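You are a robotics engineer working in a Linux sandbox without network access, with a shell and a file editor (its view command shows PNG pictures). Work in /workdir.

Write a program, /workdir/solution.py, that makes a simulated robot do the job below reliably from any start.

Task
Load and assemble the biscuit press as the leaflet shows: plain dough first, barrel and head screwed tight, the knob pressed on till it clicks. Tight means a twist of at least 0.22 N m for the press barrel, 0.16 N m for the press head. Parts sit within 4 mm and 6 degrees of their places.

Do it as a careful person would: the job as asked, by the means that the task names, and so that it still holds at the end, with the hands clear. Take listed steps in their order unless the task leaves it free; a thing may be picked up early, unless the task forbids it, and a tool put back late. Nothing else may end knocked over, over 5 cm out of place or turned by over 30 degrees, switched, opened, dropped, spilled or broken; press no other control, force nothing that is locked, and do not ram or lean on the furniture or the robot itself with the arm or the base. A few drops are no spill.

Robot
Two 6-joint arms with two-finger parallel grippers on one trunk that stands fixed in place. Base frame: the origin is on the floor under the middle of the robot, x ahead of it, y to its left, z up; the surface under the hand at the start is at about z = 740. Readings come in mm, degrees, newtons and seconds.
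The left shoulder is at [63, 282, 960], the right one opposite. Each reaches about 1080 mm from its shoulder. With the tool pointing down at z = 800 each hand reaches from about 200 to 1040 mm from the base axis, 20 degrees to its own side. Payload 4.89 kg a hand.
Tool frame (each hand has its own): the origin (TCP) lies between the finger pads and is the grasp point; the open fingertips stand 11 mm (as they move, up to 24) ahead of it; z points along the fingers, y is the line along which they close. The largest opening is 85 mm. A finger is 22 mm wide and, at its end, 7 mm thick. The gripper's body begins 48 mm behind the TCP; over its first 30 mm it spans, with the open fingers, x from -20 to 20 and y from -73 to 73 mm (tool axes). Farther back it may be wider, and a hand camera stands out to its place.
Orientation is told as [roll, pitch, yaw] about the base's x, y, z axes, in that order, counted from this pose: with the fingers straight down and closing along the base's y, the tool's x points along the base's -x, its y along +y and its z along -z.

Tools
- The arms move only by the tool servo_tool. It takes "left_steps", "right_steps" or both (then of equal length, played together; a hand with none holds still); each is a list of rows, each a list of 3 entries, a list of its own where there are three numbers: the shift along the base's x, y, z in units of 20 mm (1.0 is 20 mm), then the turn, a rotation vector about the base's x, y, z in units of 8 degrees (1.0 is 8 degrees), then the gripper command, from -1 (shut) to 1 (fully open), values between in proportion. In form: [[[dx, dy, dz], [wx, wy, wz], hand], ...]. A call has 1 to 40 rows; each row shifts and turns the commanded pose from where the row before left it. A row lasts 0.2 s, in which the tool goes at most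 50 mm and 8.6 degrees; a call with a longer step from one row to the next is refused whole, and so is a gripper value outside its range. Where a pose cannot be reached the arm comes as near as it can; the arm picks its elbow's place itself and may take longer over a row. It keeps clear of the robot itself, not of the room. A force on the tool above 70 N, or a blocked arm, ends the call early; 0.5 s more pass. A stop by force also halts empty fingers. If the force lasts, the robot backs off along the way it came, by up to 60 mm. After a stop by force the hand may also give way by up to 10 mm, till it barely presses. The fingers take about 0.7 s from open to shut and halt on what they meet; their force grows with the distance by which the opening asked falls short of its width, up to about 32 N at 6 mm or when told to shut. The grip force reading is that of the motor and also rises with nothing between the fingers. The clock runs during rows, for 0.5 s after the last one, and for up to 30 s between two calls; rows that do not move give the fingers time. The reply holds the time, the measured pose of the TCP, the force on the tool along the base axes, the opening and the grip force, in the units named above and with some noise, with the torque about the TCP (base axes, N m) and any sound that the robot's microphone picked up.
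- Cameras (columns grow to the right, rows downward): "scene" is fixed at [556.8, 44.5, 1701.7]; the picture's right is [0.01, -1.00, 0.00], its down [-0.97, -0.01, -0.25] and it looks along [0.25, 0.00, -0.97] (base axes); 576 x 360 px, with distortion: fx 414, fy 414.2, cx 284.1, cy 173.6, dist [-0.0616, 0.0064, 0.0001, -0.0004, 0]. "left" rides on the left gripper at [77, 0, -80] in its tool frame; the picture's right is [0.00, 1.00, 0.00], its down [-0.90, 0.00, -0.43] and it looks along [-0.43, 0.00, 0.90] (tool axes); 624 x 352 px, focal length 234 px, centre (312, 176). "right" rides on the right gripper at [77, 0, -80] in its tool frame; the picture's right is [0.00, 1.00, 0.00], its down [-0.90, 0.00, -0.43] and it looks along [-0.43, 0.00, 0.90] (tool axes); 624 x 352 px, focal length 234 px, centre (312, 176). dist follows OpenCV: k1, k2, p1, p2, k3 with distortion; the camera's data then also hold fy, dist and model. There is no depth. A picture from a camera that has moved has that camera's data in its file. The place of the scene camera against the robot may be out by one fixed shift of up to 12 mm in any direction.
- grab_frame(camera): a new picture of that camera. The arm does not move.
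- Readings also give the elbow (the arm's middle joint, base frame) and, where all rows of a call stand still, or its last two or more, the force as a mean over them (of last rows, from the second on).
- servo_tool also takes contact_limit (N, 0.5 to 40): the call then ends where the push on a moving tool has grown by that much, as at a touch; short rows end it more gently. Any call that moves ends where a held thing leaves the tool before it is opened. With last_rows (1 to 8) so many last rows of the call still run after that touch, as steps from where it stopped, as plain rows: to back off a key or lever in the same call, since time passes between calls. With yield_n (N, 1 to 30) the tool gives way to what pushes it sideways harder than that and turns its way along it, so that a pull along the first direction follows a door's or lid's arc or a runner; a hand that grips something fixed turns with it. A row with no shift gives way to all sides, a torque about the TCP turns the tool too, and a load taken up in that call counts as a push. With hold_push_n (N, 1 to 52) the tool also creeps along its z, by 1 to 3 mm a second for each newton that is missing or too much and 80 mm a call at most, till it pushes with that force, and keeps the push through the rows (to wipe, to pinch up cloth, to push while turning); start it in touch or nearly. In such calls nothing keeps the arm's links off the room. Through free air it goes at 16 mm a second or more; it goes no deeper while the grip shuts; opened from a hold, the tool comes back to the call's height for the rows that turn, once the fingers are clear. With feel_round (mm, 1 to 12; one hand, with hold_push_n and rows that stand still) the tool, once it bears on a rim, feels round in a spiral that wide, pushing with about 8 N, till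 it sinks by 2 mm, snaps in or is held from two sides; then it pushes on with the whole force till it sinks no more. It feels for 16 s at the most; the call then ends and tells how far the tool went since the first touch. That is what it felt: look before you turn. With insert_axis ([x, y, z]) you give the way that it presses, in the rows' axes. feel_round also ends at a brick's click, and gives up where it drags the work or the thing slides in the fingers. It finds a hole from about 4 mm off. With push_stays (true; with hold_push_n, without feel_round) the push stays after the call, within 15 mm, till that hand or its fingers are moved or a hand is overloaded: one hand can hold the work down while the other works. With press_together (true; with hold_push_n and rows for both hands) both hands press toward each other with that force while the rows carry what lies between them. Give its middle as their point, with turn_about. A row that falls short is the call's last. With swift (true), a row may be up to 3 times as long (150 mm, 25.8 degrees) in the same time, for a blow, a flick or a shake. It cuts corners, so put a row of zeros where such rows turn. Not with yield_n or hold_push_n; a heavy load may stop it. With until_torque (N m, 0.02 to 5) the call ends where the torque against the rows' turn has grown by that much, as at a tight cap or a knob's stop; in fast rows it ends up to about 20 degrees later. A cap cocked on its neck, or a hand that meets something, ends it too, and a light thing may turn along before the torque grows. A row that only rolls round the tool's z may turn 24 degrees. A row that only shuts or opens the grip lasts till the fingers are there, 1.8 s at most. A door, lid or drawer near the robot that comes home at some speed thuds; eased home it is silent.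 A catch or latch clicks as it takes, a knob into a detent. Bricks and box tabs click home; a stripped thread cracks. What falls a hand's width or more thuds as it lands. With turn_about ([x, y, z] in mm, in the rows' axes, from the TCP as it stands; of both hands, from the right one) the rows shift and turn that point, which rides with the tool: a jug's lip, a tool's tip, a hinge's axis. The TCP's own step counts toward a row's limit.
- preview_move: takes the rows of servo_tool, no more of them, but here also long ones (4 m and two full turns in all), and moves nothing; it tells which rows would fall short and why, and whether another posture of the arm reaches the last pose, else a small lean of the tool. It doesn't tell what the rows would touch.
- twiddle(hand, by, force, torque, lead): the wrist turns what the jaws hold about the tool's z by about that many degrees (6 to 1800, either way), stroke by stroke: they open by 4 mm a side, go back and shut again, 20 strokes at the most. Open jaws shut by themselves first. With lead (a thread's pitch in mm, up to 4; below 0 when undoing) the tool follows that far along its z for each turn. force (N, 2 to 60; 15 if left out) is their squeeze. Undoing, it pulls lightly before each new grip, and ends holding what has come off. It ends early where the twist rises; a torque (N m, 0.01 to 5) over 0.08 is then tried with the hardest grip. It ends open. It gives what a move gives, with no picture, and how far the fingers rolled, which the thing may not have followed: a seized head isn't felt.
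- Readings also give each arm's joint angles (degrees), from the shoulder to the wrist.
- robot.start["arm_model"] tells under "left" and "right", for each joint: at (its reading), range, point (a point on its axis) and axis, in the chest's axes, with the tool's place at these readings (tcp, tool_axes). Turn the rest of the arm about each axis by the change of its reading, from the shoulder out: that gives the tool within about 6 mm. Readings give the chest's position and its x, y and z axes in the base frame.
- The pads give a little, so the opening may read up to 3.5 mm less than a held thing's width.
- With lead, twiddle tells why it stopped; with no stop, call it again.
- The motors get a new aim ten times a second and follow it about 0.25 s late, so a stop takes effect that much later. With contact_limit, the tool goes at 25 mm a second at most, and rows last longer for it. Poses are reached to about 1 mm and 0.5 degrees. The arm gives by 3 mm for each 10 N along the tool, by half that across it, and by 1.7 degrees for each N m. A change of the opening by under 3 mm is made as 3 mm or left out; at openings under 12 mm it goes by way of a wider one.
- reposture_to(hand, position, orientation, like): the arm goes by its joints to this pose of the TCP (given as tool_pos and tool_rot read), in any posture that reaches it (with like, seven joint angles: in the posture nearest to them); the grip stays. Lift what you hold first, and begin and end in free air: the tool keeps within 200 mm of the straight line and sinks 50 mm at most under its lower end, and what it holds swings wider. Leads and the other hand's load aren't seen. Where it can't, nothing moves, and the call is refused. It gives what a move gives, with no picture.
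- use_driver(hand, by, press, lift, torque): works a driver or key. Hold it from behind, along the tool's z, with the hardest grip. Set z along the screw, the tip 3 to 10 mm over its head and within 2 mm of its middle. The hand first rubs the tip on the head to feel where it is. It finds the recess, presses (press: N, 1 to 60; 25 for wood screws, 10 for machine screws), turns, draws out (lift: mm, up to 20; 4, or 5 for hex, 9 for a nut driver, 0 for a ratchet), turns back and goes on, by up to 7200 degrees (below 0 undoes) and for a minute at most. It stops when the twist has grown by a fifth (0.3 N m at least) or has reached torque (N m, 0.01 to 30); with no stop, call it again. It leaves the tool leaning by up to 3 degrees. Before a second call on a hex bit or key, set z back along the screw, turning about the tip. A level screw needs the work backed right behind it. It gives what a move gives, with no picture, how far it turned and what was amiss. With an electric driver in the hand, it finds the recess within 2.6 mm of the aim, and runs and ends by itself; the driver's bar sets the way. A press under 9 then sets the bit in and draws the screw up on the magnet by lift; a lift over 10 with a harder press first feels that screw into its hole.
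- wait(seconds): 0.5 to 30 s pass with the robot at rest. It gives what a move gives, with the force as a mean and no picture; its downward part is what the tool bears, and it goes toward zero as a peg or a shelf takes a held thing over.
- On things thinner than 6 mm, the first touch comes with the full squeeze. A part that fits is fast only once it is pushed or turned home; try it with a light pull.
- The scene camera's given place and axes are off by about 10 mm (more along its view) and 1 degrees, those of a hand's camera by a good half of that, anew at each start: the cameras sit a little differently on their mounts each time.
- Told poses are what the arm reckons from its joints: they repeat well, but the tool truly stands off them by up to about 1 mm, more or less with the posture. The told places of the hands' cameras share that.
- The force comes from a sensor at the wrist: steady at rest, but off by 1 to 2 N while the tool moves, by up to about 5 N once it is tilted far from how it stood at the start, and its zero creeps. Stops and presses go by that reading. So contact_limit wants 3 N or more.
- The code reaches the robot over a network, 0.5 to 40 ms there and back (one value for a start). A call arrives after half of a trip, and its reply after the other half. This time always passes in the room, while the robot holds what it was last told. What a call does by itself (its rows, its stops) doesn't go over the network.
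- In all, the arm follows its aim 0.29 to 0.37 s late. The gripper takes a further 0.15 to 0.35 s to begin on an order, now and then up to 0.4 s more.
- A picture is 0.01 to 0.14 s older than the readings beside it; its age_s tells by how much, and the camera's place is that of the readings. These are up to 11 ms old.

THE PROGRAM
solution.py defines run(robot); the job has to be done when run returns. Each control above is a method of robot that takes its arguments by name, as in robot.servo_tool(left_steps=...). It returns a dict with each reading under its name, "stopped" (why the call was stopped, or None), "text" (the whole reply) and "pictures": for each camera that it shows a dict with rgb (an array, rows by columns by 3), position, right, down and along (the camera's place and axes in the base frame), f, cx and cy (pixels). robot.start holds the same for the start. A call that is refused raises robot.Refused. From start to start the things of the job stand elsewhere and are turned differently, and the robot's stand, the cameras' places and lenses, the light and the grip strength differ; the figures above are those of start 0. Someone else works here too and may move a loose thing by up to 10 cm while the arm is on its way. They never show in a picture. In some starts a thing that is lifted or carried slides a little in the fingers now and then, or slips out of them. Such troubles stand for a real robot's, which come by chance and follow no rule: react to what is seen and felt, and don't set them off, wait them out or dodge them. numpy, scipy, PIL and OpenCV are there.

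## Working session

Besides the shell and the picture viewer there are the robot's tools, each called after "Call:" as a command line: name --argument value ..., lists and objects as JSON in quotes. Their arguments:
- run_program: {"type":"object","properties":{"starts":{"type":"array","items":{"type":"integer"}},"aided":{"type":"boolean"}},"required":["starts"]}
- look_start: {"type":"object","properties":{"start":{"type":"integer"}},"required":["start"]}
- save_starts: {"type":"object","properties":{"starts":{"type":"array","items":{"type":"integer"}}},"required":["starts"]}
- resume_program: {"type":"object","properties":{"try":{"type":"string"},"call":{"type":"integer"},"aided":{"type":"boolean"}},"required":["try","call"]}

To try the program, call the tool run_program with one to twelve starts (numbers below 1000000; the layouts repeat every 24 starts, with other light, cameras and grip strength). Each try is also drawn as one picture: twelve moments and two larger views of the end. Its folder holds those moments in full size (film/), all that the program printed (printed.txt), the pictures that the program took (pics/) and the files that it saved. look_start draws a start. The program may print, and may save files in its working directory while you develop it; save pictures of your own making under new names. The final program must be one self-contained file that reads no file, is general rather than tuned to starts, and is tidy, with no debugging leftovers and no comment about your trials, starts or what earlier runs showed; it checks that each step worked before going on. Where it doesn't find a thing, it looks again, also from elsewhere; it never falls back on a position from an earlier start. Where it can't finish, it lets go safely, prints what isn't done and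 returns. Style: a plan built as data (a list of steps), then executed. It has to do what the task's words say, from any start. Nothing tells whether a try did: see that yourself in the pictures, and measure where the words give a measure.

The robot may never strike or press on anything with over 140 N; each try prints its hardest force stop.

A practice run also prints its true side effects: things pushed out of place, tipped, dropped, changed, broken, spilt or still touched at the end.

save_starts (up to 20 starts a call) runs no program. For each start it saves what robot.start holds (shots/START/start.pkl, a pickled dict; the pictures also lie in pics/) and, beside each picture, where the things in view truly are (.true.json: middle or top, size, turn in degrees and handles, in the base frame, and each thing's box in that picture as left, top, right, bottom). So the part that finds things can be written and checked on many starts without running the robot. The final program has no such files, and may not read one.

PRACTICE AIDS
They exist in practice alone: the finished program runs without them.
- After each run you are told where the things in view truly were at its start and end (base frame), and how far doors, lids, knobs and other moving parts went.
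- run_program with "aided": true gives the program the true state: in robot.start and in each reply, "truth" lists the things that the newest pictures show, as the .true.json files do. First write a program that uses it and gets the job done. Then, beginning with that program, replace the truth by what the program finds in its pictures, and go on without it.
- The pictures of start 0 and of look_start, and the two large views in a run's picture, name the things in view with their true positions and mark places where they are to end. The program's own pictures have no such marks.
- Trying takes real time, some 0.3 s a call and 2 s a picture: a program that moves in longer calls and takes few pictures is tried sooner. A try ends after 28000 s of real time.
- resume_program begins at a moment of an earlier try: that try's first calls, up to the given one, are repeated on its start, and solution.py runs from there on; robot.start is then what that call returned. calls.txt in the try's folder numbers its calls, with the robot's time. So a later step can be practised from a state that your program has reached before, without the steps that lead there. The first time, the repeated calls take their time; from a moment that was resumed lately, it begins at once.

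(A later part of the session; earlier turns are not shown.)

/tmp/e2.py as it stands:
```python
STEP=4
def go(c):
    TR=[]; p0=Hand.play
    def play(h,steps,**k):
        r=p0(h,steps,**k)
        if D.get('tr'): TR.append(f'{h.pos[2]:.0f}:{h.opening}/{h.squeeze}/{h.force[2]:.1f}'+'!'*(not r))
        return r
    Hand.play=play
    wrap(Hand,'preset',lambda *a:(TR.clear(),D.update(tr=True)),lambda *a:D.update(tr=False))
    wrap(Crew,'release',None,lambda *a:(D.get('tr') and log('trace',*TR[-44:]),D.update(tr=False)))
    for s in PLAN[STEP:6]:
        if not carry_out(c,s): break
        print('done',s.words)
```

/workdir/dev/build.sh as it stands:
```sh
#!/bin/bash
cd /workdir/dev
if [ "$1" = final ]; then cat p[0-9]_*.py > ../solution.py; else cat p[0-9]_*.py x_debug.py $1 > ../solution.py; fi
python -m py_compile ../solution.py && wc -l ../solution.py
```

```bash
cd /workdir && ls dev && wc -l dev/p*.py && cat /tmp/e1.py | head -60 && cat dev/res.py && ls runs | tail -20
```

```text
base.py
build.sh
cal.pkl
col.pkl
data.py
dry.py
ed.py
layouts.pkl
lg.sh
lib.py
mont.py
p1_core.py
p2_shapes.py
p3_vision.py
p4_finding.py
p5_crew.py
p6_steps.py
pics.py
raw.py
res.py
t_bar.py
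t_bsz.py
t_cal.py
t_cal2.py
t_cal3.py
t_col.py
t_col2.py
t_dbg.py
t_det.py
t_gmm.py
t_hough.py
t_ik.py
t_knob.py
t_knob2.py
t_odds.py
t_off.py
t_ov.py
t_p.py
t_prof.py
t_prof2.py
t_rect.py
t_res.py
t_rings.py
t_show.py
t_slide.py
t_tilt.py
x_data.py
x_debug.py
x_look.py
x_profiles.py
x_res.py
x_t1.py
x_t2.py
  341 dev/p1_core.py
  155 dev/p2_shapes.py
  173 dev/p3_vision.py
  321 dev/p4_finding.py
  436 dev/p5_crew.py
  470 dev/p6_steps.py
   21 dev/pics.py
 1917 total
def go(c):
    TR=[]; p0=Hand.play
    def play(h,steps,**k):
        r=p0(h,steps,**k)
        if D.get('tr'): TR.append(f'{h.pos[2]:.0f}:{h.opening}/{h.squeeze}/{h.force[2]:.1f}'+'!'*(not r))
        return r
    Hand.play=play
    wrap(Hand,'preset',lambda *a:(TR.clear(),D.update(tr=True)),lambda *a:D.update(tr=False))
    wrap(Crew,'release',None,lambda *a:(D.get('tr') and log('trace',*TR[-44:]),D.update(tr=False)))
    for s in PLAN[STEP:6]:
        if not carry_out(c,s): break
        print('done',s.words)
"""res.py RUN call step [extra.py]: builds solution.py so that it goes on at PLAN[step] from a resumed call (hands empty)."""
import sys,pickle,glob,base64,os,subprocess
run,call,step=sys.argv[1],int(sys.argv[2]),int(sys.argv[3])
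d=f'/workdir/runs/{run}'; P=[e for e in pickle.load(open(d+'/pics.pkl','rb'))]
old=[e for e in P if e['n']<=call]; new=[e for e in P if e['n']>call]
st=pickle.load(open(d+'/start.pkl' if os.path.exists(d+'/start.pkl') else f"/workdir/shots/{run.split('start')[1]}/start.pkl",'rb'))
st['pictures']={k:{**p,'rgb':None} for k,p in st['pictures'].items()}; st.pop('truth',None)
e=(new+old[-1:])[0]
S=dict(start=st,things=e['things'],board=e['board'],white=e['white'],site=e.get('site'),tops=e.get('tops'),fix={x['side']:x['fix'] for x in old+new[:1]},axes={x['side']:x['lens_axes'] for x in P})
open('/workdir/dev/x_res.py','w').write(f'''
import base64
S=pickle.loads(base64.b64decode({base64.b64encode(pickle.dumps(S))!r}))
def resumed(robot):
    now=robot.start; robot=Spy(robot); robot.start=S['start']; c=Crew(robot); D['n']={call}
    pickle.dump(S['start'],open('start.pkl','wb'))
    for h in c.hands: h.take(now); h.asked=h.opening; h.lens_fix=S['fix'][h.side]
    c.scene=Scene(Thing('board',*S['board'])); c.scene.white=S['white']; c.scene.things={{k:Thing(k,*v) for k,v in S['things'].items()}}
    c.site=S['site']; c.scene.tops=S['tops'] or c.scene.tops; c.fitted=list(dict.fromkeys(s.part for s in PLAN[1:{step}])); c.restack()
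    return c
def go(c):
    for s in PLAN[{step}:{step}+{os.environ.get("STEPS",99)}]:
        if not carry_out(c,s): break
        print('done',s.words)
def run(robot):
    try: go(resumed(robot))
    except Exception: log(traceback.format_exc()); print(traceback.format_exc()[-600:])
    finally: pickle.dump(D['pics'],open('pics.pkl','wb'))
'''+(open(sys.argv[4]).read() if len(sys.argv)>4 else ''))
subprocess.run(['/workdir/dev/build.sh','x_res.py'])
057_start20
057_start22
057_start8
058_start12
059_start12
060_start12
061_start12
062_start19
063_start104
063_start11
063_start12
063_start13
063_start14
063_start16
063_start17
063_start18
063_start2
063_start20
063_start21
063_start23
```

```bash
cd /workdir && cat dev/p1_core.py
```

```text
"""Loads and assembles the biscuit press with two arms.

The parts are found in the hand cameras' pictures by colour and outline. A part that lies, leans
or is far away is first stood up at a handy place. Every part is then put in from above. Lengths
are in mm, angles in degrees, forces in N, all in the base frame unless a name says otherwise.
"""
import math
from contextlib import contextmanager
from dataclasses import dataclass, field
from functools import lru_cache
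from itertools import product
from typing import Callable

import cv2
import numpy as np
from scipy.spatial.transform import Rotation


class Trouble(Exception):
    """A step did not work out; it may be tried again."""


# ---------------------------------------------------------------------------------- geometry

UP = np.array([0.0, 0.0, 1.0])
FINGERS_DOWN = np.diag([-1.0, 1.0, -1.0])


def unit(v):
    v = np.asarray(v, float)
    return v / np.maximum(np.linalg.norm(v, axis=-1, keepdims=True), 1e-9)


def norm(v):
    return np.linalg.norm(v, axis=-1)


def at_height(p, z):
    return np.array([p[0], p[1], z], float)


def heading(angle):
    return np.array([math.cos(math.radians(angle)), math.sin(math.radians(angle)), 0.0])


def azimuth(v):
    return math.degrees(math.atan2(v[1], v[0]))


def angle_between(a, b):
    return math.degrees(math.acos(np.clip(unit(a) @ unit(b), -1, 1)))


def turn(vector):
    return Rotation.from_rotvec(np.asarray(vector, float), degrees=True).as_matrix()


def turn_vector(matrix):
    return Rotation.from_matrix(matrix).as_rotvec(degrees=True)


def swing(a, b):
    """The shortest turn that takes direction a to direction b, as a rotation vector."""
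    axis = np.cross(a, b)
    if norm(axis) < 1e-9:
        axis = np.cross(a, [1.0, 0.0, 0.0] if abs(a[0]) < 0.9 else [0.0, 1.0, 0.0])
    return unit(axis) * angle_between(a, b)


def upright(yaw, lean=0.0):
    """Tool axes for fingers down; a lean tips them toward the yaw, with the camera below."""
    return turn(np.multiply.outer(yaw, UP)) @ turn(np.multiply.outer(lean, [0, -1, 0])) @ FINGERS_DOWN


def yaw_and_tilt(rot):
    tilt = swing(-UP, rot[:, 2])
    return azimuth(-(turn(-tilt) @ rot)[:, 0]), tilt


# ------------------------------------------------------------------------------- the hardware

FULL_OPENING = 85.0
LENS_PLACE = np.array([77.0, 0.0, -80.0])
LENS_SPREAD = np.array([5.0, 5.0, 5.0, 0.6, 0.6, 0.6])  # how far a camera may sit off its told place
LINK_RADIUS = 50.0
GIVE = 0.3  # mm that the arm gives along the tool for each newton
SNUGNESS = (4.85, 4.85, 4.4, 3.9)  # how much narrower than a log of dough the jaws are set, try by try
STILL = np.zeros(3)


def tip_length(opening):
    """How far the fingertips stand ahead of the TCP; they swing forward as they close."""
    return math.sqrt(57.5 ** 2 - (opening / 2 - 5.5) ** 2) - 33.0


def hand_blocks(opening):
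    """The gripper with its camera as boxes in the tool frame: (low corner, high corner)."""
    tip, half = tip_length(opening), opening / 2
    knuckle = 58 + 15 * opening / FULL_OPENING
    side = [((-11, half, tip - 14), (11, half + 8, tip)),
            ((-11, half, tip - 30), (11, half + 15, tip - 14)),
            ((-14, half, tip - 56), (14, half + 26, tip - 30)),
            ((-20, 0, -80), (20, knuckle, tip - 62))]
    other = [((lo[0], -hi[1], lo[2]), (hi[0], -lo[1], hi[2])) for lo, hi in side]
    body = [((-38, -42, -145), (38, 42, -78)),
            ((-64, -20, -145), (-38, 20, -98)),
            ((38, -8, -125), (70, 8, -88)),
            ((62, -18, -112), (104, 18, -70))]
    return np.array(side + other + body, float)


@lru_cache
def hand_points(opening):
    """Points spread over the boxes of the gripper."""
    points = []
    for lo, hi in hand_blocks(opening):
        pitch = 7.5 if hi[2] > -30 else 16
        grid = np.stack(np.meshgrid(*[np.linspace(a, b, max(2, math.ceil((b - a) / pitch) + 1))
                                      for a, b in zip(lo, hi)]), -1).reshape(-1, 3)
        points.append(grid[((grid == lo) | (grid == hi)).any(1)])
    return np.vstack(points)


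class Kinematics:
    """Closed-form joint angles of one arm in its elbow-up posture; the left is the mirrored right."""

    def __init__(self, start, side):
        model = start["arm_model"][side]
        point, axis = np.array(model["point"]), np.array(model["axis"])
        self.mirror = np.array([1.0, -1.0 if side == "left" else 1.0, 1.0])
        self.base = point[0] + start["chest position"]
        self.upper = norm(np.cross(point[3] - point[1], axis[1]))
        self.fore = norm(np.cross(point[4] - point[3], axis[1]))
        self.offset = abs((point[6] - point[0]) @ axis[1])
        self.wrist = abs((point[6] - point[4]) @ axis[5])
        self.tool = abs((model["tcp"] - point[5]) @ axis[6])
        limits = np.array(model["range"])[[0, 1, 3, 4, 5, 6]]
        self.low, self.high = limits[:, 0] + 4, limits[:, 1] - 4
        self.low[[0, 2, 4]] = -30, 16, 12  # neither swung outward, stretched, nor wrist in line

    def solve(self, pos, rot):
        """Joint angles and points along the forearm and wrist, for any stack of poses."""
        rot = rot * self.mirror * self.mirror[:, None]
        x, z = rot[..., 0], rot[..., 2]
        centre = (pos - self.base) * self.mirror - self.tool * z
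        reach = np.maximum(norm(centre[..., :2]), self.offset)
        pan = np.arctan2(centre[..., 1], centre[..., 0]) - np.arcsin(self.offset / reach)
        out = np.stack([np.cos(pan), np.sin(pan), 0 * pan], -1)
        inward = np.cross(UP, out)
        link = unit(np.cross(z, inward))
        wrist = centre - self.wrist * link - self.offset * inward
        bend = np.arccos(np.clip(((wrist ** 2).sum(-1) - self.upper ** 2 - self.fore ** 2)
                                 / (2 * self.upper * self.fore), -1, 1))
        lift = (np.arctan2((wrist * out).sum(-1), wrist[..., 2])
                - np.arctan2(self.fore * np.sin(bend), self.upper + self.fore * np.cos(bend)))
        slope = np.arctan2(-link[..., 2], (link * out).sum(-1))
        roll = np.arctan2(-(x * np.cross(z, link)).sum(-1), -(x * link).sum(-1))
        flex = np.arccos(np.clip((z * inward).sum(-1), -1, 1))
        joints = np.degrees(np.stack([pan, lift, bend, lift + bend - slope, flex, roll], -1))
        elbow = self.upper * (np.sin(lift)[..., None] * out + np.cos(lift)[..., None] * UP)
        knee = wrist + self.offset * inward
        links = np.stack([(elbow + 3 * wrist) / 4, wrist - 35 * inward, wrist + 50 * inward,
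                          knee - 38 * link, knee + 40 * link, centre - 35 * z, centre + 60 * z], -2)
        return joints, links * self.mirror + self.base

    def slack(self, pos, rot):
        """Degrees left to the nearest joint limit; below zero the pose is out of reach."""
        joints = self.solve(np.asarray(pos, float), rot)[0]
        return np.minimum(joints - self.low, self.high - joints).min(-1)

    def slack_over(self, spots, z):
        """The same with the fingers down, at a height over each of these spots."""
        return self.slack(spots[:, None] * [1, 1, 0] + z * UP, upright(np.array([-90, 0, 90]))).max(1)


class Hand:
    """One arm with its gripper and camera; turns poses into rows."""

    def __init__(self, robot, side):
        self.robot, self.side = robot, side
        self.sign = 1 if side == "left" else -1
        self.kin = Kinematics(robot.start, side)
        self.sounds = []
        self.take(robot.start)
        camera = robot.start["pictures"][side]
        self.lens_axes = np.array([camera["right"], camera["down"], camera["along"]]) @ self.rot
        self.lens_fix = np.zeros(6)  # shift and turn of the true camera against the told one
        self.lens_trust = np.diag(1 / LENS_SPREAD)
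        self.asked = min(self.opening, FULL_OPENING)
        self.hold = None

    def take(self, reply):
        get = lambda name: np.array(reply[f"{self.side}_{name}"], float)
        self.pos, self.force, self.torque = get("tool_pos"), get("contact_force"), get("torque")
        self.rot = Rotation.from_euler("xyz", get("tool_rot"), degrees=True).as_matrix() @ FINGERS_DOWN
        self.opening, self.squeeze = float(get("gripper_width")), float(get("grasp_force"))
        self.stopped = reply.get("stopped") or ""
        self.sounds += [line[6:].strip() for line in reply["text"].splitlines() if line.startswith("heard:")]

    @property
    def tips(self):
        return self.pos + self.rot[:, 2] * tip_length(self.opening)

    @property
    def load(self):
        return self.hold.thing.carried(self.pos, self.rot)

    def distance(self, points):
        """Distance from points to this gripper and its wrist."""
        blocks, local = hand_blocks(self.opening), ((points - self.pos) @ self.rot)[..., None, :]
        to_blocks = norm(np.maximum(np.maximum(blocks[:, 0] - local, local - blocks[:, 1]), 0)).min(-1)
        to_links = norm(points[..., None, :] - self.kin.solve(self.pos, self.rot)[1]).min(-1) - LINK_RADIUS
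        return np.minimum(to_blocks, to_links)

    def look(self):
        self.rest(1)
        return Picture(self.robot.grab_frame(camera=self.side)["pictures"][self.side], self)

    def play(self, steps, **options):
        """Runs (shift, turn) steps as rows; tells whether they all ran."""
        grip = float(np.clip(self.asked / FULL_OPENING * 2 - 1, -1, 1))
        rows = [[(np.asarray(shift) / 20).tolist(), (np.asarray(spin) / 8).tolist(), grip] for shift, spin in steps]
        for first in range(0, len(rows), 40):
            self.take(self.robot.servo_tool(**{self.side + "_steps": rows[first:first + 40]}, **options))
            if self.stopped:
                return False
        return True

    def rest(self, rows=3):
        self.play([(STILL, STILL)] * rows)

    def grip(self, opening):
        self.asked = min(opening, FULL_OPENING)
        self.rest(1)
        if self.stopped:
            self.rest(4)

    def preset(self, opening):
        """Sets the empty jaws a little under an opening; where they stop depends on where they come from."""
        for tries, run_up in enumerate((14, 9, 19, 11, 16, 7, 13, 21, 8, 18, 10, 15)):
            self.grip(opening + run_up)
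            self.grip(opening - 0.2 * (tries // 3))
            self.rest()
            if opening - 0.8 < self.opening <= opening:
                return

    def slip_over(self, goal, width):
        """Takes a soft thing by sliding the jaws down over it, set narrower than it is; closing them on it could dent it."""
        over, rot = at_height(goal, self.pos[2]), self.rot
        for snug in SNUGNESS:
            self.preset(width - snug)
            self.settle(over, rot)
            self.rest()
            idle = self.force[2]
            for _ in range(30):
                self.play([(max(goal[2] - self.pos[2], -2) * UP, STILL)] + [(STILL, STILL)] * 2)
                if self.pos[2] < goal[2] + 1:
                    return
                if self.force[2] - idle > 3.5:
                    break
            self.grip(width + 8)
            self.go(over, rot)
        raise Trouble("the fingers do not slide over the dough")

    def shift(self, by, stride=10.0, **options):
        count = max(1, math.ceil(norm(by) / stride))
        return self.play([(by / count, STILL)] * count, **options)

    def roll(self, by, stride=22.0, **options):
        """Turns about the tool's own axis, counterclockwise as seen from behind the hand."""
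        count = max(1, math.ceil(abs(by) / stride))
        return self.play([(STILL, -self.rot[:, 2] * by / count)] * count, **options)

    def room_to_roll(self, direction):
        angles = np.arange(5.0, 360.0, 5.0)
        slack = self.kin.slack(self.pos, turn(np.outer(angles, -direction * self.rot[:, 2])) @ self.rot)
        return angles[np.argmax(slack < 2)] - 5

    def route(self, start, goal, stride=25.0):
        """Poses along a straight line, turning the way round that the wrist allows, or None."""
        (pos0, rot0), (pos1, rot1) = start, goal
        (yaw0, tilt0), (yaw1, tilt1) = yaw_and_tilt(rot0), yaw_and_tilt(rot1)
        short = (yaw1 - yaw0 + 180) % 360 - 180
        for spin in (short, short - math.copysign(360, short)):
            count = max(1, math.ceil(max(norm(pos1 - pos0) / stride, (abs(spin) + norm(tilt1 - tilt0)) / 8.3)))
            share = np.arange(count + 1)[:, None] / count
            pos = pos0 + share * (pos1 - pos0)
            rot = turn(tilt0 + share * (tilt1 - tilt0)) @ upright(yaw0 + share[:, 0] * spin)
            joints = self.kin.solve(pos, rot)[0]
            inside = (joints > self.kin.low - 4) & (joints < self.kin.high + 3)
            if inside[1:].all() and np.abs(np.diff(joints, axis=0)).max() < 45:
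                return pos, rot
        return None

    def go(self, pos, rot, stride=25.0):
        """Moves straight through free air."""
        for _ in range(12):
            path = self.route((self.pos, self.rot), (pos, rot), stride)
            if path is None:
                raise Trouble(f"the {self.side} hand cannot reach {np.round(pos)}")
            turns = turn_vector(path[1][1:] @ path[1][:-1].transpose(0, 2, 1))
            if self.play(zip(np.diff(path[0], axis=0), turns)):
                if norm(pos - self.pos) < 2.5 and norm(turn_vector(rot @ self.rot.T)) < 2:
                    return
            elif "left the tool" not in self.stopped:
                raise Trouble(f"the {self.side} hand met something on its way")
            self.check_hold()
        raise Trouble(f"the {self.side} hand does not get to {np.round(pos)}")

    def check_hold(self):
        """The jaws close when a rigid part leaves them."""
        if self.hold and not self.hold.part.soft and abs(self.opening - self.hold.width) > 4:
            self.lose_hold()

    def lose_hold(self):
        name, self.hold = self.hold.thing.name, None
        raise Trouble(f"the {name} is not between the fingers")

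    def settle(self, pos, rot, within=0.3):
        """Nudges the tool until it reads the pose; the joints stick by about half a millimetre."""
        self.go(pos, rot, stride=10)
        for _ in range(8):
            miss, askew = pos - self.pos, turn_vector(rot @ self.rot.T)
            if norm(miss[:2]) < within and abs(miss[2]) < 0.7 and norm(askew) < 0.6:
                break
            self.play([(0.6 * miss, 0.4 * askew)])

    def feel(self, by, limit=4.0, stride=2.0):
        """Shifts until the tool bears on something; returns how much of the way is left."""
        way, goal, idle = unit(by), self.pos + by, self.force
        left = norm(by)
        for _ in range(12):
            if self.shift(way * left, stride, contact_limit=limit):
                break
            self.check_hold()
            lost_touch = "left the tool" in self.stopped
            self.rest()
            before, left = left, (goal - self.pos) @ way
            if left < 0.5 or (idle - self.force) @ way > 0.6 * limit or (before - left < 0.7 and not lost_touch):
                break
        return (goal - self.pos) @ way
```

```bash
cd /workdir && (echo STEP=4; cat /tmp/e1.py) > /tmp/e2.py && python dev/res.py 063_start14 307 4 /tmp/e2.py && cat dev/p5_crew.py
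```

```text
2005 ../solution.py


# ------------------------------------------------------------------------------------ handling

@dataclass(frozen=True)
class Grip:
    width: float  # of the part between the pads
    height: float  # of the pads' contact above the part's underside
    depth: float  # how far the fingertips reach past that contact

    @property
    def reach(self):
        """From the TCP to the part's underside, with the fingers along its axis."""
        return self.height - self.depth + tip_length(self.width)


@dataclass(frozen=True)
class Part:
    seat: float  # of its underside above the foot's underside
    lean: float  # how far the hand may lean while fitting it
    fitting: list  # the grips by which it can be fitted
    moving: list  # the grips by which it can be moved or stood up
    soft: bool = False  # it takes only a light grip
    slender: bool = False  # it does not stand by itself


PARTS = {
    "foot": Part(0, 0, [], [Grip(64.4, 22, 3.5)]),
    "disc": Part(16, 16, [Grip(49.2, 1, 5.5), Grip(49.2, 1, 0.5)], [Grip(49.2, 1, 5.5), Grip(49.2, 1, 0.5)]),
    "barrel": Part(18, 0, [Grip(48.8, 86, 14)], [Grip(48.8, 86, 14), Grip(48.8, 52, 8), Grip(48.8, 70, 8), Grip(48.8, 34, 8)]),
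    "plain": Part(18, 16, [Grip(40.6, 26, 8)], [Grip(40.6, 19, 6)], soft=True),
    "cocoa": Part(53, 16, [Grip(40.6, 26, 8)], [Grip(40.6, 19, 6)], soft=True),
    "piston": Part(88, 16, [Grip(22, 21, 5)], [Grip(22, 21, 5), Grip(42, 5, 3)]),
    "head": Part(109, 0, [Grip(59.6, 8, 5)], [Grip(59.6, 8, 5), Grip(59.6, 11, 3), Grip(22, 21, 3)]),
    "rod": Part(100, 88, [Grip(10, 96, 11), Grip(10, 85, 3.5)], [Grip(10, 85, 3.5), Grip(10, 55, 3.5)], slender=True),
    "knob": Part(198, 0, [Grip(35.7, 14, 9)], [Grip(35.7, 14, 9), Grip(35.7, 14, 4)]),
}
HOVER = 70.0
CARRY = 42.0  # the height over the board at which a load is carried
SLIDE_EVIDENCE = 0.1  # how much better a new place in the fingers has to fit the picture
ELBOW_ROOM = 12.0  # the least gap around a thing that is set down


@dataclass
class Hold:
    """A way to hold a thing."""
    hand: Hand
    thing: Thing  # in the tool frame
    pos: np.ndarray  # of the tool as it takes the thing
    rot: np.ndarray
    width: float
    opening: float  # around the thing, before and after
    lean: float  # of the tool against the thing's axis
    cost: float
    sight: Thing = None  # where the camera saw it last

    @property
    def part(self):
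        return PARTS[self.thing.name]

    @property
    def play(self):
        """How far the thing can slide before it falls out."""
        return tip_length(self.width) - self.thing.placed(self.thing.shape.hull)[:, 2].min()

    def poses(self, underside, yaw, tilt=0.0):
        """Tool poses that put the middle of the thing's underside at a point."""
        rot = upright(yaw, tilt) @ turn(swing(self.thing.axis, -UP))
        return underside - rot @ self.thing.pos, rot


class Crew:
    """The two hands at work: looks around, moves clear of things, picks parts up and sets them down."""

    def __init__(self, robot):
        self.robot = robot
        self.hands = [Hand(robot, "left"), Hand(robot, "right")]
        self.scene = None
        self.site = None  # where the press is to be built
        self.fitted = []  # the parts that are in the foot

    def other(self, hand):
        return self.hands[hand is self.hands[0]]

    def loose(self):
        return [name for name in SEARCH_ORDER if name not in self.fitted
                and not any(hand.hold and hand.hold.thing.name == name for hand in self.hands)]

    def seat(self, name):
        return self.known("foot").pos + PARTS[name].seat * UP

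    def rim_height(self):
        """The height of the top of what is built so far."""
        return max(self.seat(name)[2] + SHAPES[name].height for name in ("foot", *self.fitted))

    def restack(self):
        """Puts the fitted parts where the foot is."""
        if self.fitted and "foot" in self.scene.things:
            self.scene.things.update({name: Thing(name, self.seat(name)) for name in self.fitted})
            self.scene.summit = at_height(self.seat("foot"), self.rim_height())

    # moving

    def clearance(self, hand, pos, rot, opening, load=None, ignore=(), en_route=False):
        """The least gap at each of a stack of poses, en route also to the other arm; below zero if out of reach."""
        points = hand_points(round(opening))
        if load is not None:
            points = np.vstack([points, load.placed(load.shape.hull), load.placed(load.shape.skin)])
        pos = np.broadcast_to(pos, rot.shape[:-1])
        result = np.full(len(rot), -99.0)
        near = hand.kin.slack(pos, rot) > (-4 if en_route else 1)
        for chosen, radius in ((hand.kin.solve(pos[near], rot[near])[1], LINK_RADIUS),
                               (points @ rot[near].transpose(0, 2, 1) + pos[near, None], 0)):
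            gap = np.minimum(self.scene.gap(chosen, ignore, radius + 30) - radius,
                             4 * (chosen[..., 2] - radius - self.scene.floor(chosen, margin=5)))
            if en_route:
                gap = np.minimum(gap, self.other(hand).distance(chosen) - radius)
            result[near] = np.minimum(result[near] if radius == 0 else 99, gap.min(-1))
        return result

    def way(self, hand, pos, rot):
        """The stops of a way to a pose that is clear of everything and climbs the least, or None."""
        load = hand.hold.thing if hand.hold else None
        opening = hand.opening if load else max(hand.opening, hand.asked)
        gaps = lambda poses: self.clearance(hand, *poses, opening, load, en_route=True)
        ends = [(hand.pos, hand.rot), (pos, rot)]
        at_ends = gaps([np.array(values) for values in zip(*ends)]) - 2
        level = max(hand.pos[2], pos[2], 930 if load is None and norm((pos - hand.pos)[:2]) > 150 else 0)
        detours = sorted(product((0, 30, 60, 100, 150, 200), (0, 60, 130)), key=sum) + [(pos[2] - level, 0)]
        for wanted, (lift, pull) in product((18, 6, 2), detours):
            overhead = [(at_height(p - pull * unit(at_height(p - hand.kin.base, 0)), level + lift), r) for p, r in ends]
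            stops = [ends[0], *overhead, ends[1]]
            legs = [hand.route(a, b) for a, b in zip(stops, stops[1:])]
            needed = np.minimum((at_ends[0], at_ends.min() if norm(pos - hand.pos) < 40 else wanted, at_ends[1]), wanted)
            if all(leg is not None and gaps(leg).min() >= margin for leg, margin in zip(legs, needed)):
                return [stop for stop, before in zip(stops[1:], stops) if norm(stop[0] - before[0]) > 0.5 or stop is overhead[1]]
        return None

    def travel(self, hand, pos, rot):
        stops = self.way(hand, pos, rot)
        if stops is None:
            raise Trouble(f"the {hand.side} hand has no free way to {np.round(pos)}")
        for stop in stops:
            hand.go(*stop, stride=25 if hand.hold else 40)
        hand.check_hold()

    def carry(self, hand, pos, rot):
        """Takes a load to a pose, low and around other things for as much of the way as there is a lane."""
        def free(start, goal):
            leg = hand.route(start, goal)
            gap = lambda sag: self.clearance(hand, leg[0] - sag * UP, leg[1], hand.opening, hand.hold.thing, en_route=True)[1:].min()
            return leg is not None and gap(0) > 10 and gap(min(hand.hold.play, 22)) > 0

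        stages = [at_height(pos + back * heading(angle), min(hand.pos[2], pos[2]))
                  for back in (80, 130, 190) for angle in range(0, 360, 30) if back < norm((pos - hand.pos)[:2]) - 20]
        for stage in sorted(stages, key=lambda stage: norm(stage - hand.pos) + 2 * norm(stage - pos)):
            if free((hand.pos, hand.rot), (stage, rot)) and free((at_height(stage, pos[2]), rot), (pos, rot)):
                hand.go(stage, rot)
                break
        self.travel(hand, pos, rot)

    def park(self, hand):
        middle = self.scene.board.pos[1]
        pos = np.array([500.0, np.clip(hand.sign * 420.0, middle - 450, middle + 290), 1060.0])
        if norm(hand.pos - pos) > 10:
            self.travel(hand, pos, upright(0))

    # looking

    def views(self, hand, poses):
        self.park(self.other(hand))
        hand.asked = FULL_OPENING
        pictures = []
        for pos, rot in poses:
            pos = np.array(pos, float)
            if self.clearance(hand, pos, rot[None], FULL_OPENING)[0] > 20:
                self.travel(hand, pos, rot)
                pictures.append(hand.look())
        return pictures

    def overview(self):
        (x, y, _), pictures = self.scene.board.pos, []
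        for hand in sorted(self.hands, key=lambda hand: -hand.pos[0]):
            side, over = hand.sign, (min(x - 40, 780), 0.7 * y + 110 * hand.sign)
            pictures += self.views(hand, [((x - 110, y + 150 * side, 1080), upright(0, 12)),
                                          ((*over, 1020), upright(90 * side)),
                                          ((*over, 1020), upright(-90 * side)),
                                          ((*over, 940), upright(-140 * side)),
                                          ((x - 80, y + 280 * side, 960), upright(0, 12))])
        return pictures

    def find_the_board(self):
        pictures = [Picture(self.robot.start["pictures"][hand.side], hand) for hand in self.hands]
        for height, lean in ((1100, 10), (1160, 20), (None, None)):
            board = find_board(pictures)
            if board:
                self.scene = Scene(board)
                return
            for hand in self.hands if height else ():
                hand.go(np.array([620.0, 250.0 * hand.sign, height]), upright(0, lean))
                pictures.append(hand.look())
        raise Trouble("the board is not in sight")

    def survey(self):
        """Finds all loose things; the first time also the board and the cameras' true places."""
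        if self.scene is None:
            self.find_the_board()
        scene, pictures = self.scene, self.overview()
        fresh = not scene.white
        if fresh:
            scene.calibrate(pictures, self.hands)
        self.search(self.loose(), pictures)
        if fresh:
            crisp = [thing for thing in scene.others() if thing.name in ("foot", "head", "piston", "disc", "barrel") and thing.tilt < 2]
            adjust([scene.board, *crisp], pictures, scene.others(), lambda thing: standing_at(round(thing.pos[2]))(thing),
                   (3, 2, 1.5, 1.5), self.hands)
        for hand in self.hands:
            missing = [name for name in self.loose() if name not in scene.things]
            if missing:
                x, y, _ = scene.board.pos
                pictures += self.views(hand, [((x + ahead, y + aside * hand.sign, 925), upright(yaw * hand.sign, 15))
                                              for aside in (80, 230, 370) for ahead, yaw in ((-130, -30), (0, 30))])
                self.search(missing, pictures)

    def search(self, names, pictures):
        """Finds these things anew; those that are plain to see come first, so that no other is taken for them."""
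        for name in [*names, *self.fitted * ("foot" in names)]:
            self.scene.things.pop(name, None)
        for least, name in product((SURE_MATCH, GOOD_MATCH)[len(names) == 1:], sorted(names, key=SEARCH_ORDER.index)):
            if name not in self.scene.things:
                self.scene.search(name, pictures, GOOD_MATCH if name in ("foot", "holder") else least)
                self.restack()

    def known(self, name):
        if name not in self.scene.things:
            raise Trouble(f"the {name} is not in sight")
        return self.scene.things[name]

    def viewpoints(self, hand, thing):
        """Two close, slanting views of a thing from different sides."""
        yaw, lean, back = np.array(list(product(range(-165, 180, 15), (10, 30), (0, 45, 90)))).T
        rot = upright(yaw, lean)
        sight = rot @ hand.lens_axes[2]
        eye = thing.middle - (140 + back[:, None] + thing.shape.extent) * sight
        pos, skin = eye - rot @ LENS_PLACE, thing.placed(thing.shape.skin[::4])
        usable = np.flatnonzero(self.clearance(hand, pos, rot, FULL_OPENING) > 22)
        if not len(usable):
            return []
        hidden = np.array([sum(other.hides(skin, eye[k], 0).mean() for other in self.scene.others(thing.name)) for k in usable])
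        merit = (0.6 * lean - 0.08 * np.abs(yaw) - 0.6 * back)[usable] - 60 * hidden
        apart = np.degrees(np.arccos(np.clip(sight[usable] @ sight[usable].T, -1, 1)))
        pairs = merit + merit[:, None] + np.minimum(apart, 80)
        return [(pos[k], rot[k]) for k in usable[list(np.unravel_index(pairs.argmax(), pairs.shape))]]

    def close_views(self, thing):
        for hand in sorted(self.hands, key=lambda hand: norm(thing.pos - hand.kin.base) + 0.1 * norm(thing.pos - hand.pos)):
            poses = self.viewpoints(hand, thing)
            if poses:
                return self.views(hand, poses)
        raise Trouble(f"no camera gets near the {thing.name}")

    def inspect(self, name):
        """Looks closely at a thing, and at the whole table again if it or a neighbour has been moved."""
        scene, pictures = self.scene, self.close_views(self.known(name))
        self.search([name], pictures)
        if name not in scene.things or any(scene.gone(other, pictures) for other in scene.others(name, *self.fitted)):
            self.survey()
            self.search([name], self.close_views(self.known(name)))
        return self.known(name)

    # picking up and setting down

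    def holds(self, thing, grips, leans):
        """All ways to take a thing that are within reach and clear of its neighbours, best first."""
        yaw, lean = np.array(list(product(azimuth(thing.axis) * (thing.tilt > 3) + np.arange(0, 360, 15), leans))).T
        rot = turn(swing(UP, thing.axis)) @ upright(yaw, lean)
        slant = np.degrees(np.arccos(np.clip(-rot[:, 2, 2], -1, 1)))
        usable = (slant < 66) & (np.abs(rot[:, 2, 1]) < 0.13)
        rot, slant, lean, found = rot[usable], slant[usable], lean[usable], []
        for hand, (rank, grip) in product(self.hands, enumerate(grips)):
            pos = thing.pos + grip.height * thing.axis + (grip.depth - tip_length(grip.width)) * rot[:, :, 2]
            best = self.clearance(hand, pos, rot, grip.width, ignore=[thing.name]) > 1
            for play in (8.0, 4.0):
                opening, trying = min(grip.width + 2 * play, FULL_OPENING), np.flatnonzero(best)
                above = pos[trying] + np.array([0, 0.2, 0.45, 0.7, 1])[:, None, None] * HOVER * UP
                gap = np.min([self.clearance(hand, p, rot[trying], opening, ignore=[thing.name]) for p in above], 0)
                own = thing.distance(hand_points(round(opening)) @ rot[trying].transpose(0, 2, 1) + above[..., None, :]).min((0, 2), initial=9)
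                for k, room in zip(trying[(gap > 1.5) & (own > 1)], gap[(gap > 1.5) & (own > 1)]):
                    best[k] &= room < 4
                    cost = (max(slant[k], abs(lean[k])) + 4 * max(0, 9 - room) + 2 * (8 - play) + 2 * rank
                            + 0.02 * norm(hand.pos - pos[k]) + 0.02 * norm(turn_vector(rot[k] @ FINGERS_DOWN)))
                    found.append(Hold(hand, thing.seen_from(pos[k], rot[k]), pos[k], rot[k], grip.width, opening, lean[k], cost))
        return sorted(found, key=lambda hold: hold.cost)

    def pick(self, hold):
        hand, scene = hold.hand, self.scene
        thing = scene.things[hold.thing.name]
        self.park(self.other(hand))
        hand.asked = hold.opening
        self.travel(hand, hold.pos + HOVER * UP, hold.rot)
        picture, before = hand.look(), thing.pos.copy()
        adjust([thing], [picture], [scene.board, *scene.others()], only_shifted, (4, 2, 1.5))
        if norm(thing.pos - before) > 4 or scene.match(thing, [picture]) < GOOD_MATCH:
            raise Trouble(f"the {thing.name} is no longer where it was seen")
        pos = hold.pos + thing.pos - before
        hand.go(pos + 36 * UP, hold.rot)
        if hold.part.soft:
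            hand.slip_over(pos, hold.width)
        elif hand.feel(pos - hand.pos, limit=5, stride=4) > 2.5:
            raise Trouble(f"the fingers met something at the {thing.name}")
        else:
            hand.settle(pos, hold.rot)
            hand.grip(0)
        held = hold.thing = hold.thing.carried(pos, hold.rot).seen_from(hand.pos, hand.rot)
        held.nudge(held.middle * [0, -1, 0], swing(held.axis, held.axis * [1, 0, 1]))  # the pads square it up
        hand.hold = hold
        del scene.things[thing.name]
        hand.check_hold()
        hold.sight = held.copy() if hold.part.slender else self.sight_of_load(hand.look(), held)
        lowest = thing.placed(thing.shape.hull)[:, 2].min()
        hand.go(hand.pos + max(BOARD_TOP + CARRY - lowest, 20) * UP, hold.rot, stride=10)
        self.follow_load(hand, hand.look())

    def sight_of_load(self, picture, near):
        """Where a picture shows a held thing that is near this place; both in the tool frame."""
        expected = near.carried(picture.tool_pos, picture.tool_rot)
        frame = np.kron(np.eye(2), picture.tool_rot.T) / np.array([2, 0.3, 4, 0.3, 4, 0.3])[:, None]
        between_pads = lambda thing: (frame, frame @ np.r_[expected.middle - thing.middle, swing(thing.axis, expected.axis)])
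        thing = expected.copy()
        adjust([thing], [picture], [], between_pads, (8, 5, 3, 2, 1.5))
        return thing.seen_from(picture.tool_pos, picture.tool_rot)

    def follow_load(self, hand, picture):
        """Checks that the held thing is still there, and keeps track of it if it has slid in the fingers."""
        hand.check_hold()
        hold, sights = hand.hold, []
        if hold.part.soft and self.scene.colour_share(hand.load, picture) < 0.5:
            hand.lose_hold()
        shown = lambda sight: self.scene.outline(sight.carried(picture.tool_pos, picture.tool_rot), [picture])
        for slid in np.arange(0, hold.play, 4):
            near = hold.sight.copy()
            near.nudge(slid * unit(-hand.rot[2] * [1, 0, 1]))
            sight = self.sight_of_load(picture, near)
            sights.append((shown(sight) - 0.002 * slid, sight))
        merit, now = max(sights, key=lambda pair: pair[0])
        if merit > shown(hold.sight) + SLIDE_EVIDENCE:
            hold.thing.nudge(now.middle - hold.sight.middle, swing(hold.sight.axis, now.axis))
            hold.sight = now

    def release(self, hand, opening=None):
        hold, hand.hold = hand.hold, None
        hand.grip(opening or hold.opening)

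    def places(self, hold, spots, tilt):
        """The best tool pose that sets a held thing down at one of these spots, or None."""
        hand, load = hold.hand, hold.thing
        yaw, sign = np.array(list(product(range(-180, 180, 15), (-1, 1) if tilt else (1,)))).T
        pos, rot = hold.poses(STILL, yaw, sign * tilt)
        points = load.placed(load.shape.hull) @ rot.transpose(0, 2, 1)
        pos = -(rot @ load.middle) * [1, 1, 0] - points[..., 2].min(1)[:, None] * UP
        for spot in spots:
            gap = np.min([self.clearance(hand, spot + pos + height * UP, rot, opening, carried, [load.name])
                          for height, opening, carried in ((0, hold.width, None), (0, hold.opening, None), (5, hold.width, load),
                                                           (HOVER / 2, hold.opening, load), (HOVER, hold.opening, load))], 0)
            if gap.max() > 3:
                toward_arm = rot @ load.axis @ unit((hand.kin.base - spot) * [1, 1, 0])
                best = np.argmax(np.minimum(gap, 12) - 99 * (gap <= 3) + 10 * toward_arm - 0.01 * norm(turn_vector(rot @ hold.rot.T)))
                return spot + pos[best], rot[best]
        return None

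    def set_down(self, hand, spots, tilt=0.0):
        """Sets the held thing down at this tilt, or at another if it has shifted too far in the fingers for that."""
        name = hand.hold.thing.name
        for looked in (False, True):
            tilts = (tilt, tilt + 12, 180 - hand.hold.thing.tilt, 90)
            place = next(filter(None, (self.places(hand.hold, spots, tilt) for tilt in tilts)), None)
            if place is None:
                raise Trouble(f"there is no free place for the {name}")
            pos, rot = place
            self.carry(hand, pos + 40 * UP, rot)
            if not looked:
                self.follow_load(hand, hand.look())
        hand.feel(-32 * UP, limit=4, stride=4)
        hand.feel((pos[2] - (1 if hand.hold.part.soft else 5) - hand.pos[2]) * UP, limit=3)
        self.scene.things[name] = hand.load
        if name in TWO_ENDED:
            self.scene.tops[name] = hand.load.axis + 0.3 * UP
        self.release(hand)
        hand.go(hand.pos + HOVER * UP, rot, stride=15)

    def handy_spots(self, hands, name):
        """Roomy places on the board near these hands and away from the press, the best first."""
        spots = self.scene.spots(name)
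        room = np.min([np.full(len(spots), 50), *self.scene.room(name, spots).values()], 0)
        wish = np.array([self.scene.board.pos[0] - 90, 170 * np.mean([hand.sign for hand in hands]), BOARD_TOP])
        crowding = 0 if self.site is None else np.maximum(140 - norm(spots - self.site), 0)
        strain = sum(5 * np.maximum(15 - hand.kin.slack_over(spots, 940), 0) for hand in hands)
        order = np.argsort(0.15 * norm(spots - wish) + crowding + strain - room)
        return spots[order[room[order] > ELBOW_ROOM]][:240:12]

    def relocate(self, thing, spots=None, takers=()):
        """Stands a thing up at a place handy also for the takers, or else lays it there with its top toward the arm."""
        part = PARTS[thing.name]
        holds = self.holds(thing, part.fitting if part.soft and thing.tilt < 45 else part.moving, np.arange(-135, 136, 15))
        for tilt in [90] if part.slender else [0] + [90] * (thing.tilt > 45):
            for hold in [hold for hold in holds if abs(hold.lean) - tilt < 66][:30]:
                choice = self.handy_spots({hold.hand, *takers}, thing.name) if spots is None else spots
                if self.places(hold, choice, tilt):
                    self.pick(hold)
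                    self.set_down(hold.hand, choice, tilt)
                    return
        raise Trouble(f"there is no way to take the {thing.name}")

    def pose_at_press(self, hold, rise):
        """A tool pose that has the held thing upright, so high over its seat, or None."""
        name = hold.thing.name
        pos, rot = hold.poses(self.seat(name), np.arange(-180, 180, 15))
        heights = (rise, rise + 15)
        gap = np.min([self.clearance(hold.hand, pos + h * UP, rot, hold.opening, ignore=[name, "foot", *self.fitted]) for h in heights], 0)
        slack = np.min([hold.hand.kin.slack(pos + h * UP, rot) for h in heights], 0)
        best = np.argmax(np.minimum(gap, 25) + np.minimum(slack, 15) - 0.02 * norm(turn_vector(rot @ hold.rot.T)))
        return (pos[best] + rise * UP, rot[best]) if gap[best] > 5 else None

    def fetch(self, name, rise, takers=()):
        """Picks a part up the way that it is fitted, with one of the takers if any are named; may first stand it up."""
        part = PARTS[name]
        for _ in range(6):
            thing = self.inspect(name)
            if thing.tilt < 5 or part.slender:
                holds = self.holds(thing, part.fitting, np.arange(-part.lean, part.lean + 1, 8))
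                for hold in [hold for hold in holds if hold.hand in (takers or self.hands)][:30]:
                    if self.pose_at_press(hold, rise):
                        self.pick(hold)
                        return hold.hand
            self.relocate(thing, takers=takers if thing.tilt < 5 else ())
        raise Trouble(f"the {name} does not stay upright")
```

Call:
resume_program --try "063_start14" --call 307 --aided true

```text
start 14: the program ran to its end; ended at 2441 s after 1495 calls; force stops 0; side effects: none; picture: runs/064_start14/film.png
truly, at the start (base frame, mm): biscuit press foot middle [843.0, 39.0, 765.0], turned 40.0 degrees; star disc middle [840.0, 270.0, 793.0], turned -89.0 degrees; plain dough log middle [686.0, 238.0, 769.0], turned 89.0 degrees; cocoa dough log middle [670.0, -147.0, 769.0], turned 65.0 degrees; press piston middle [896.0, -193.0, 765.0], turned 92.0 degrees; press rod middle [841.0, 201.0, 813.0], turned -89.0 degrees; press barrel middle [762.0, 149.0, 802.0], turned -89.0 degrees; press head middle [670.0, 78.0, 765.0], turned 168.0 degrees; press knob middle [865.0, -121.0, 764.0], turned -118.0 degrees
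truly, at the end (base frame, mm): biscuit press foot middle [767.0, 3.0, 765.0], turned 20.0 degrees; plain dough log middle [688.0, 248.0, 769.0], turned 92.0 degrees; cocoa dough log middle [670.0, -148.0, 769.0], turned 65.0 degrees; press piston middle [896.0, -193.0, 765.0], turned 92.0 degrees; press rod middle [841.0, 200.0, 813.0], turned -89.0 degrees; press barrel middle [767.0, 3.0, 820.0], turned 35.0 degrees; press head middle [671.0, 78.0, 765.0], turned 168.0 degrees; press knob middle [865.0, -121.0, 764.0], turned -118.0 degrees; beech holder middle [841.0, 240.0, 772.0], turned -89.0 degrees; green prep board middle [804.0, 80.0, 746.0], turned -89.0 degrees
truly, parts that move: door turns from 0 (shut) to 100 (open) degrees: 0 at the start, 0 to 0 on the way, 0 at the end
load the plain dough: the fingers do not slide over the dough
load the plain dough: the fingers do not slide over the dough
load the plain dough: the fingers do not slide over the dough
load the plain dough: the fingers do not slide over the dough
load the plain dough: the fingers do not slide over the dough
load the plain dough: the fingers do not slide over the dough
load the plain dough: the fingers do not slide over the dough
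load the plain dough: the fingers do not slide over the dough
```

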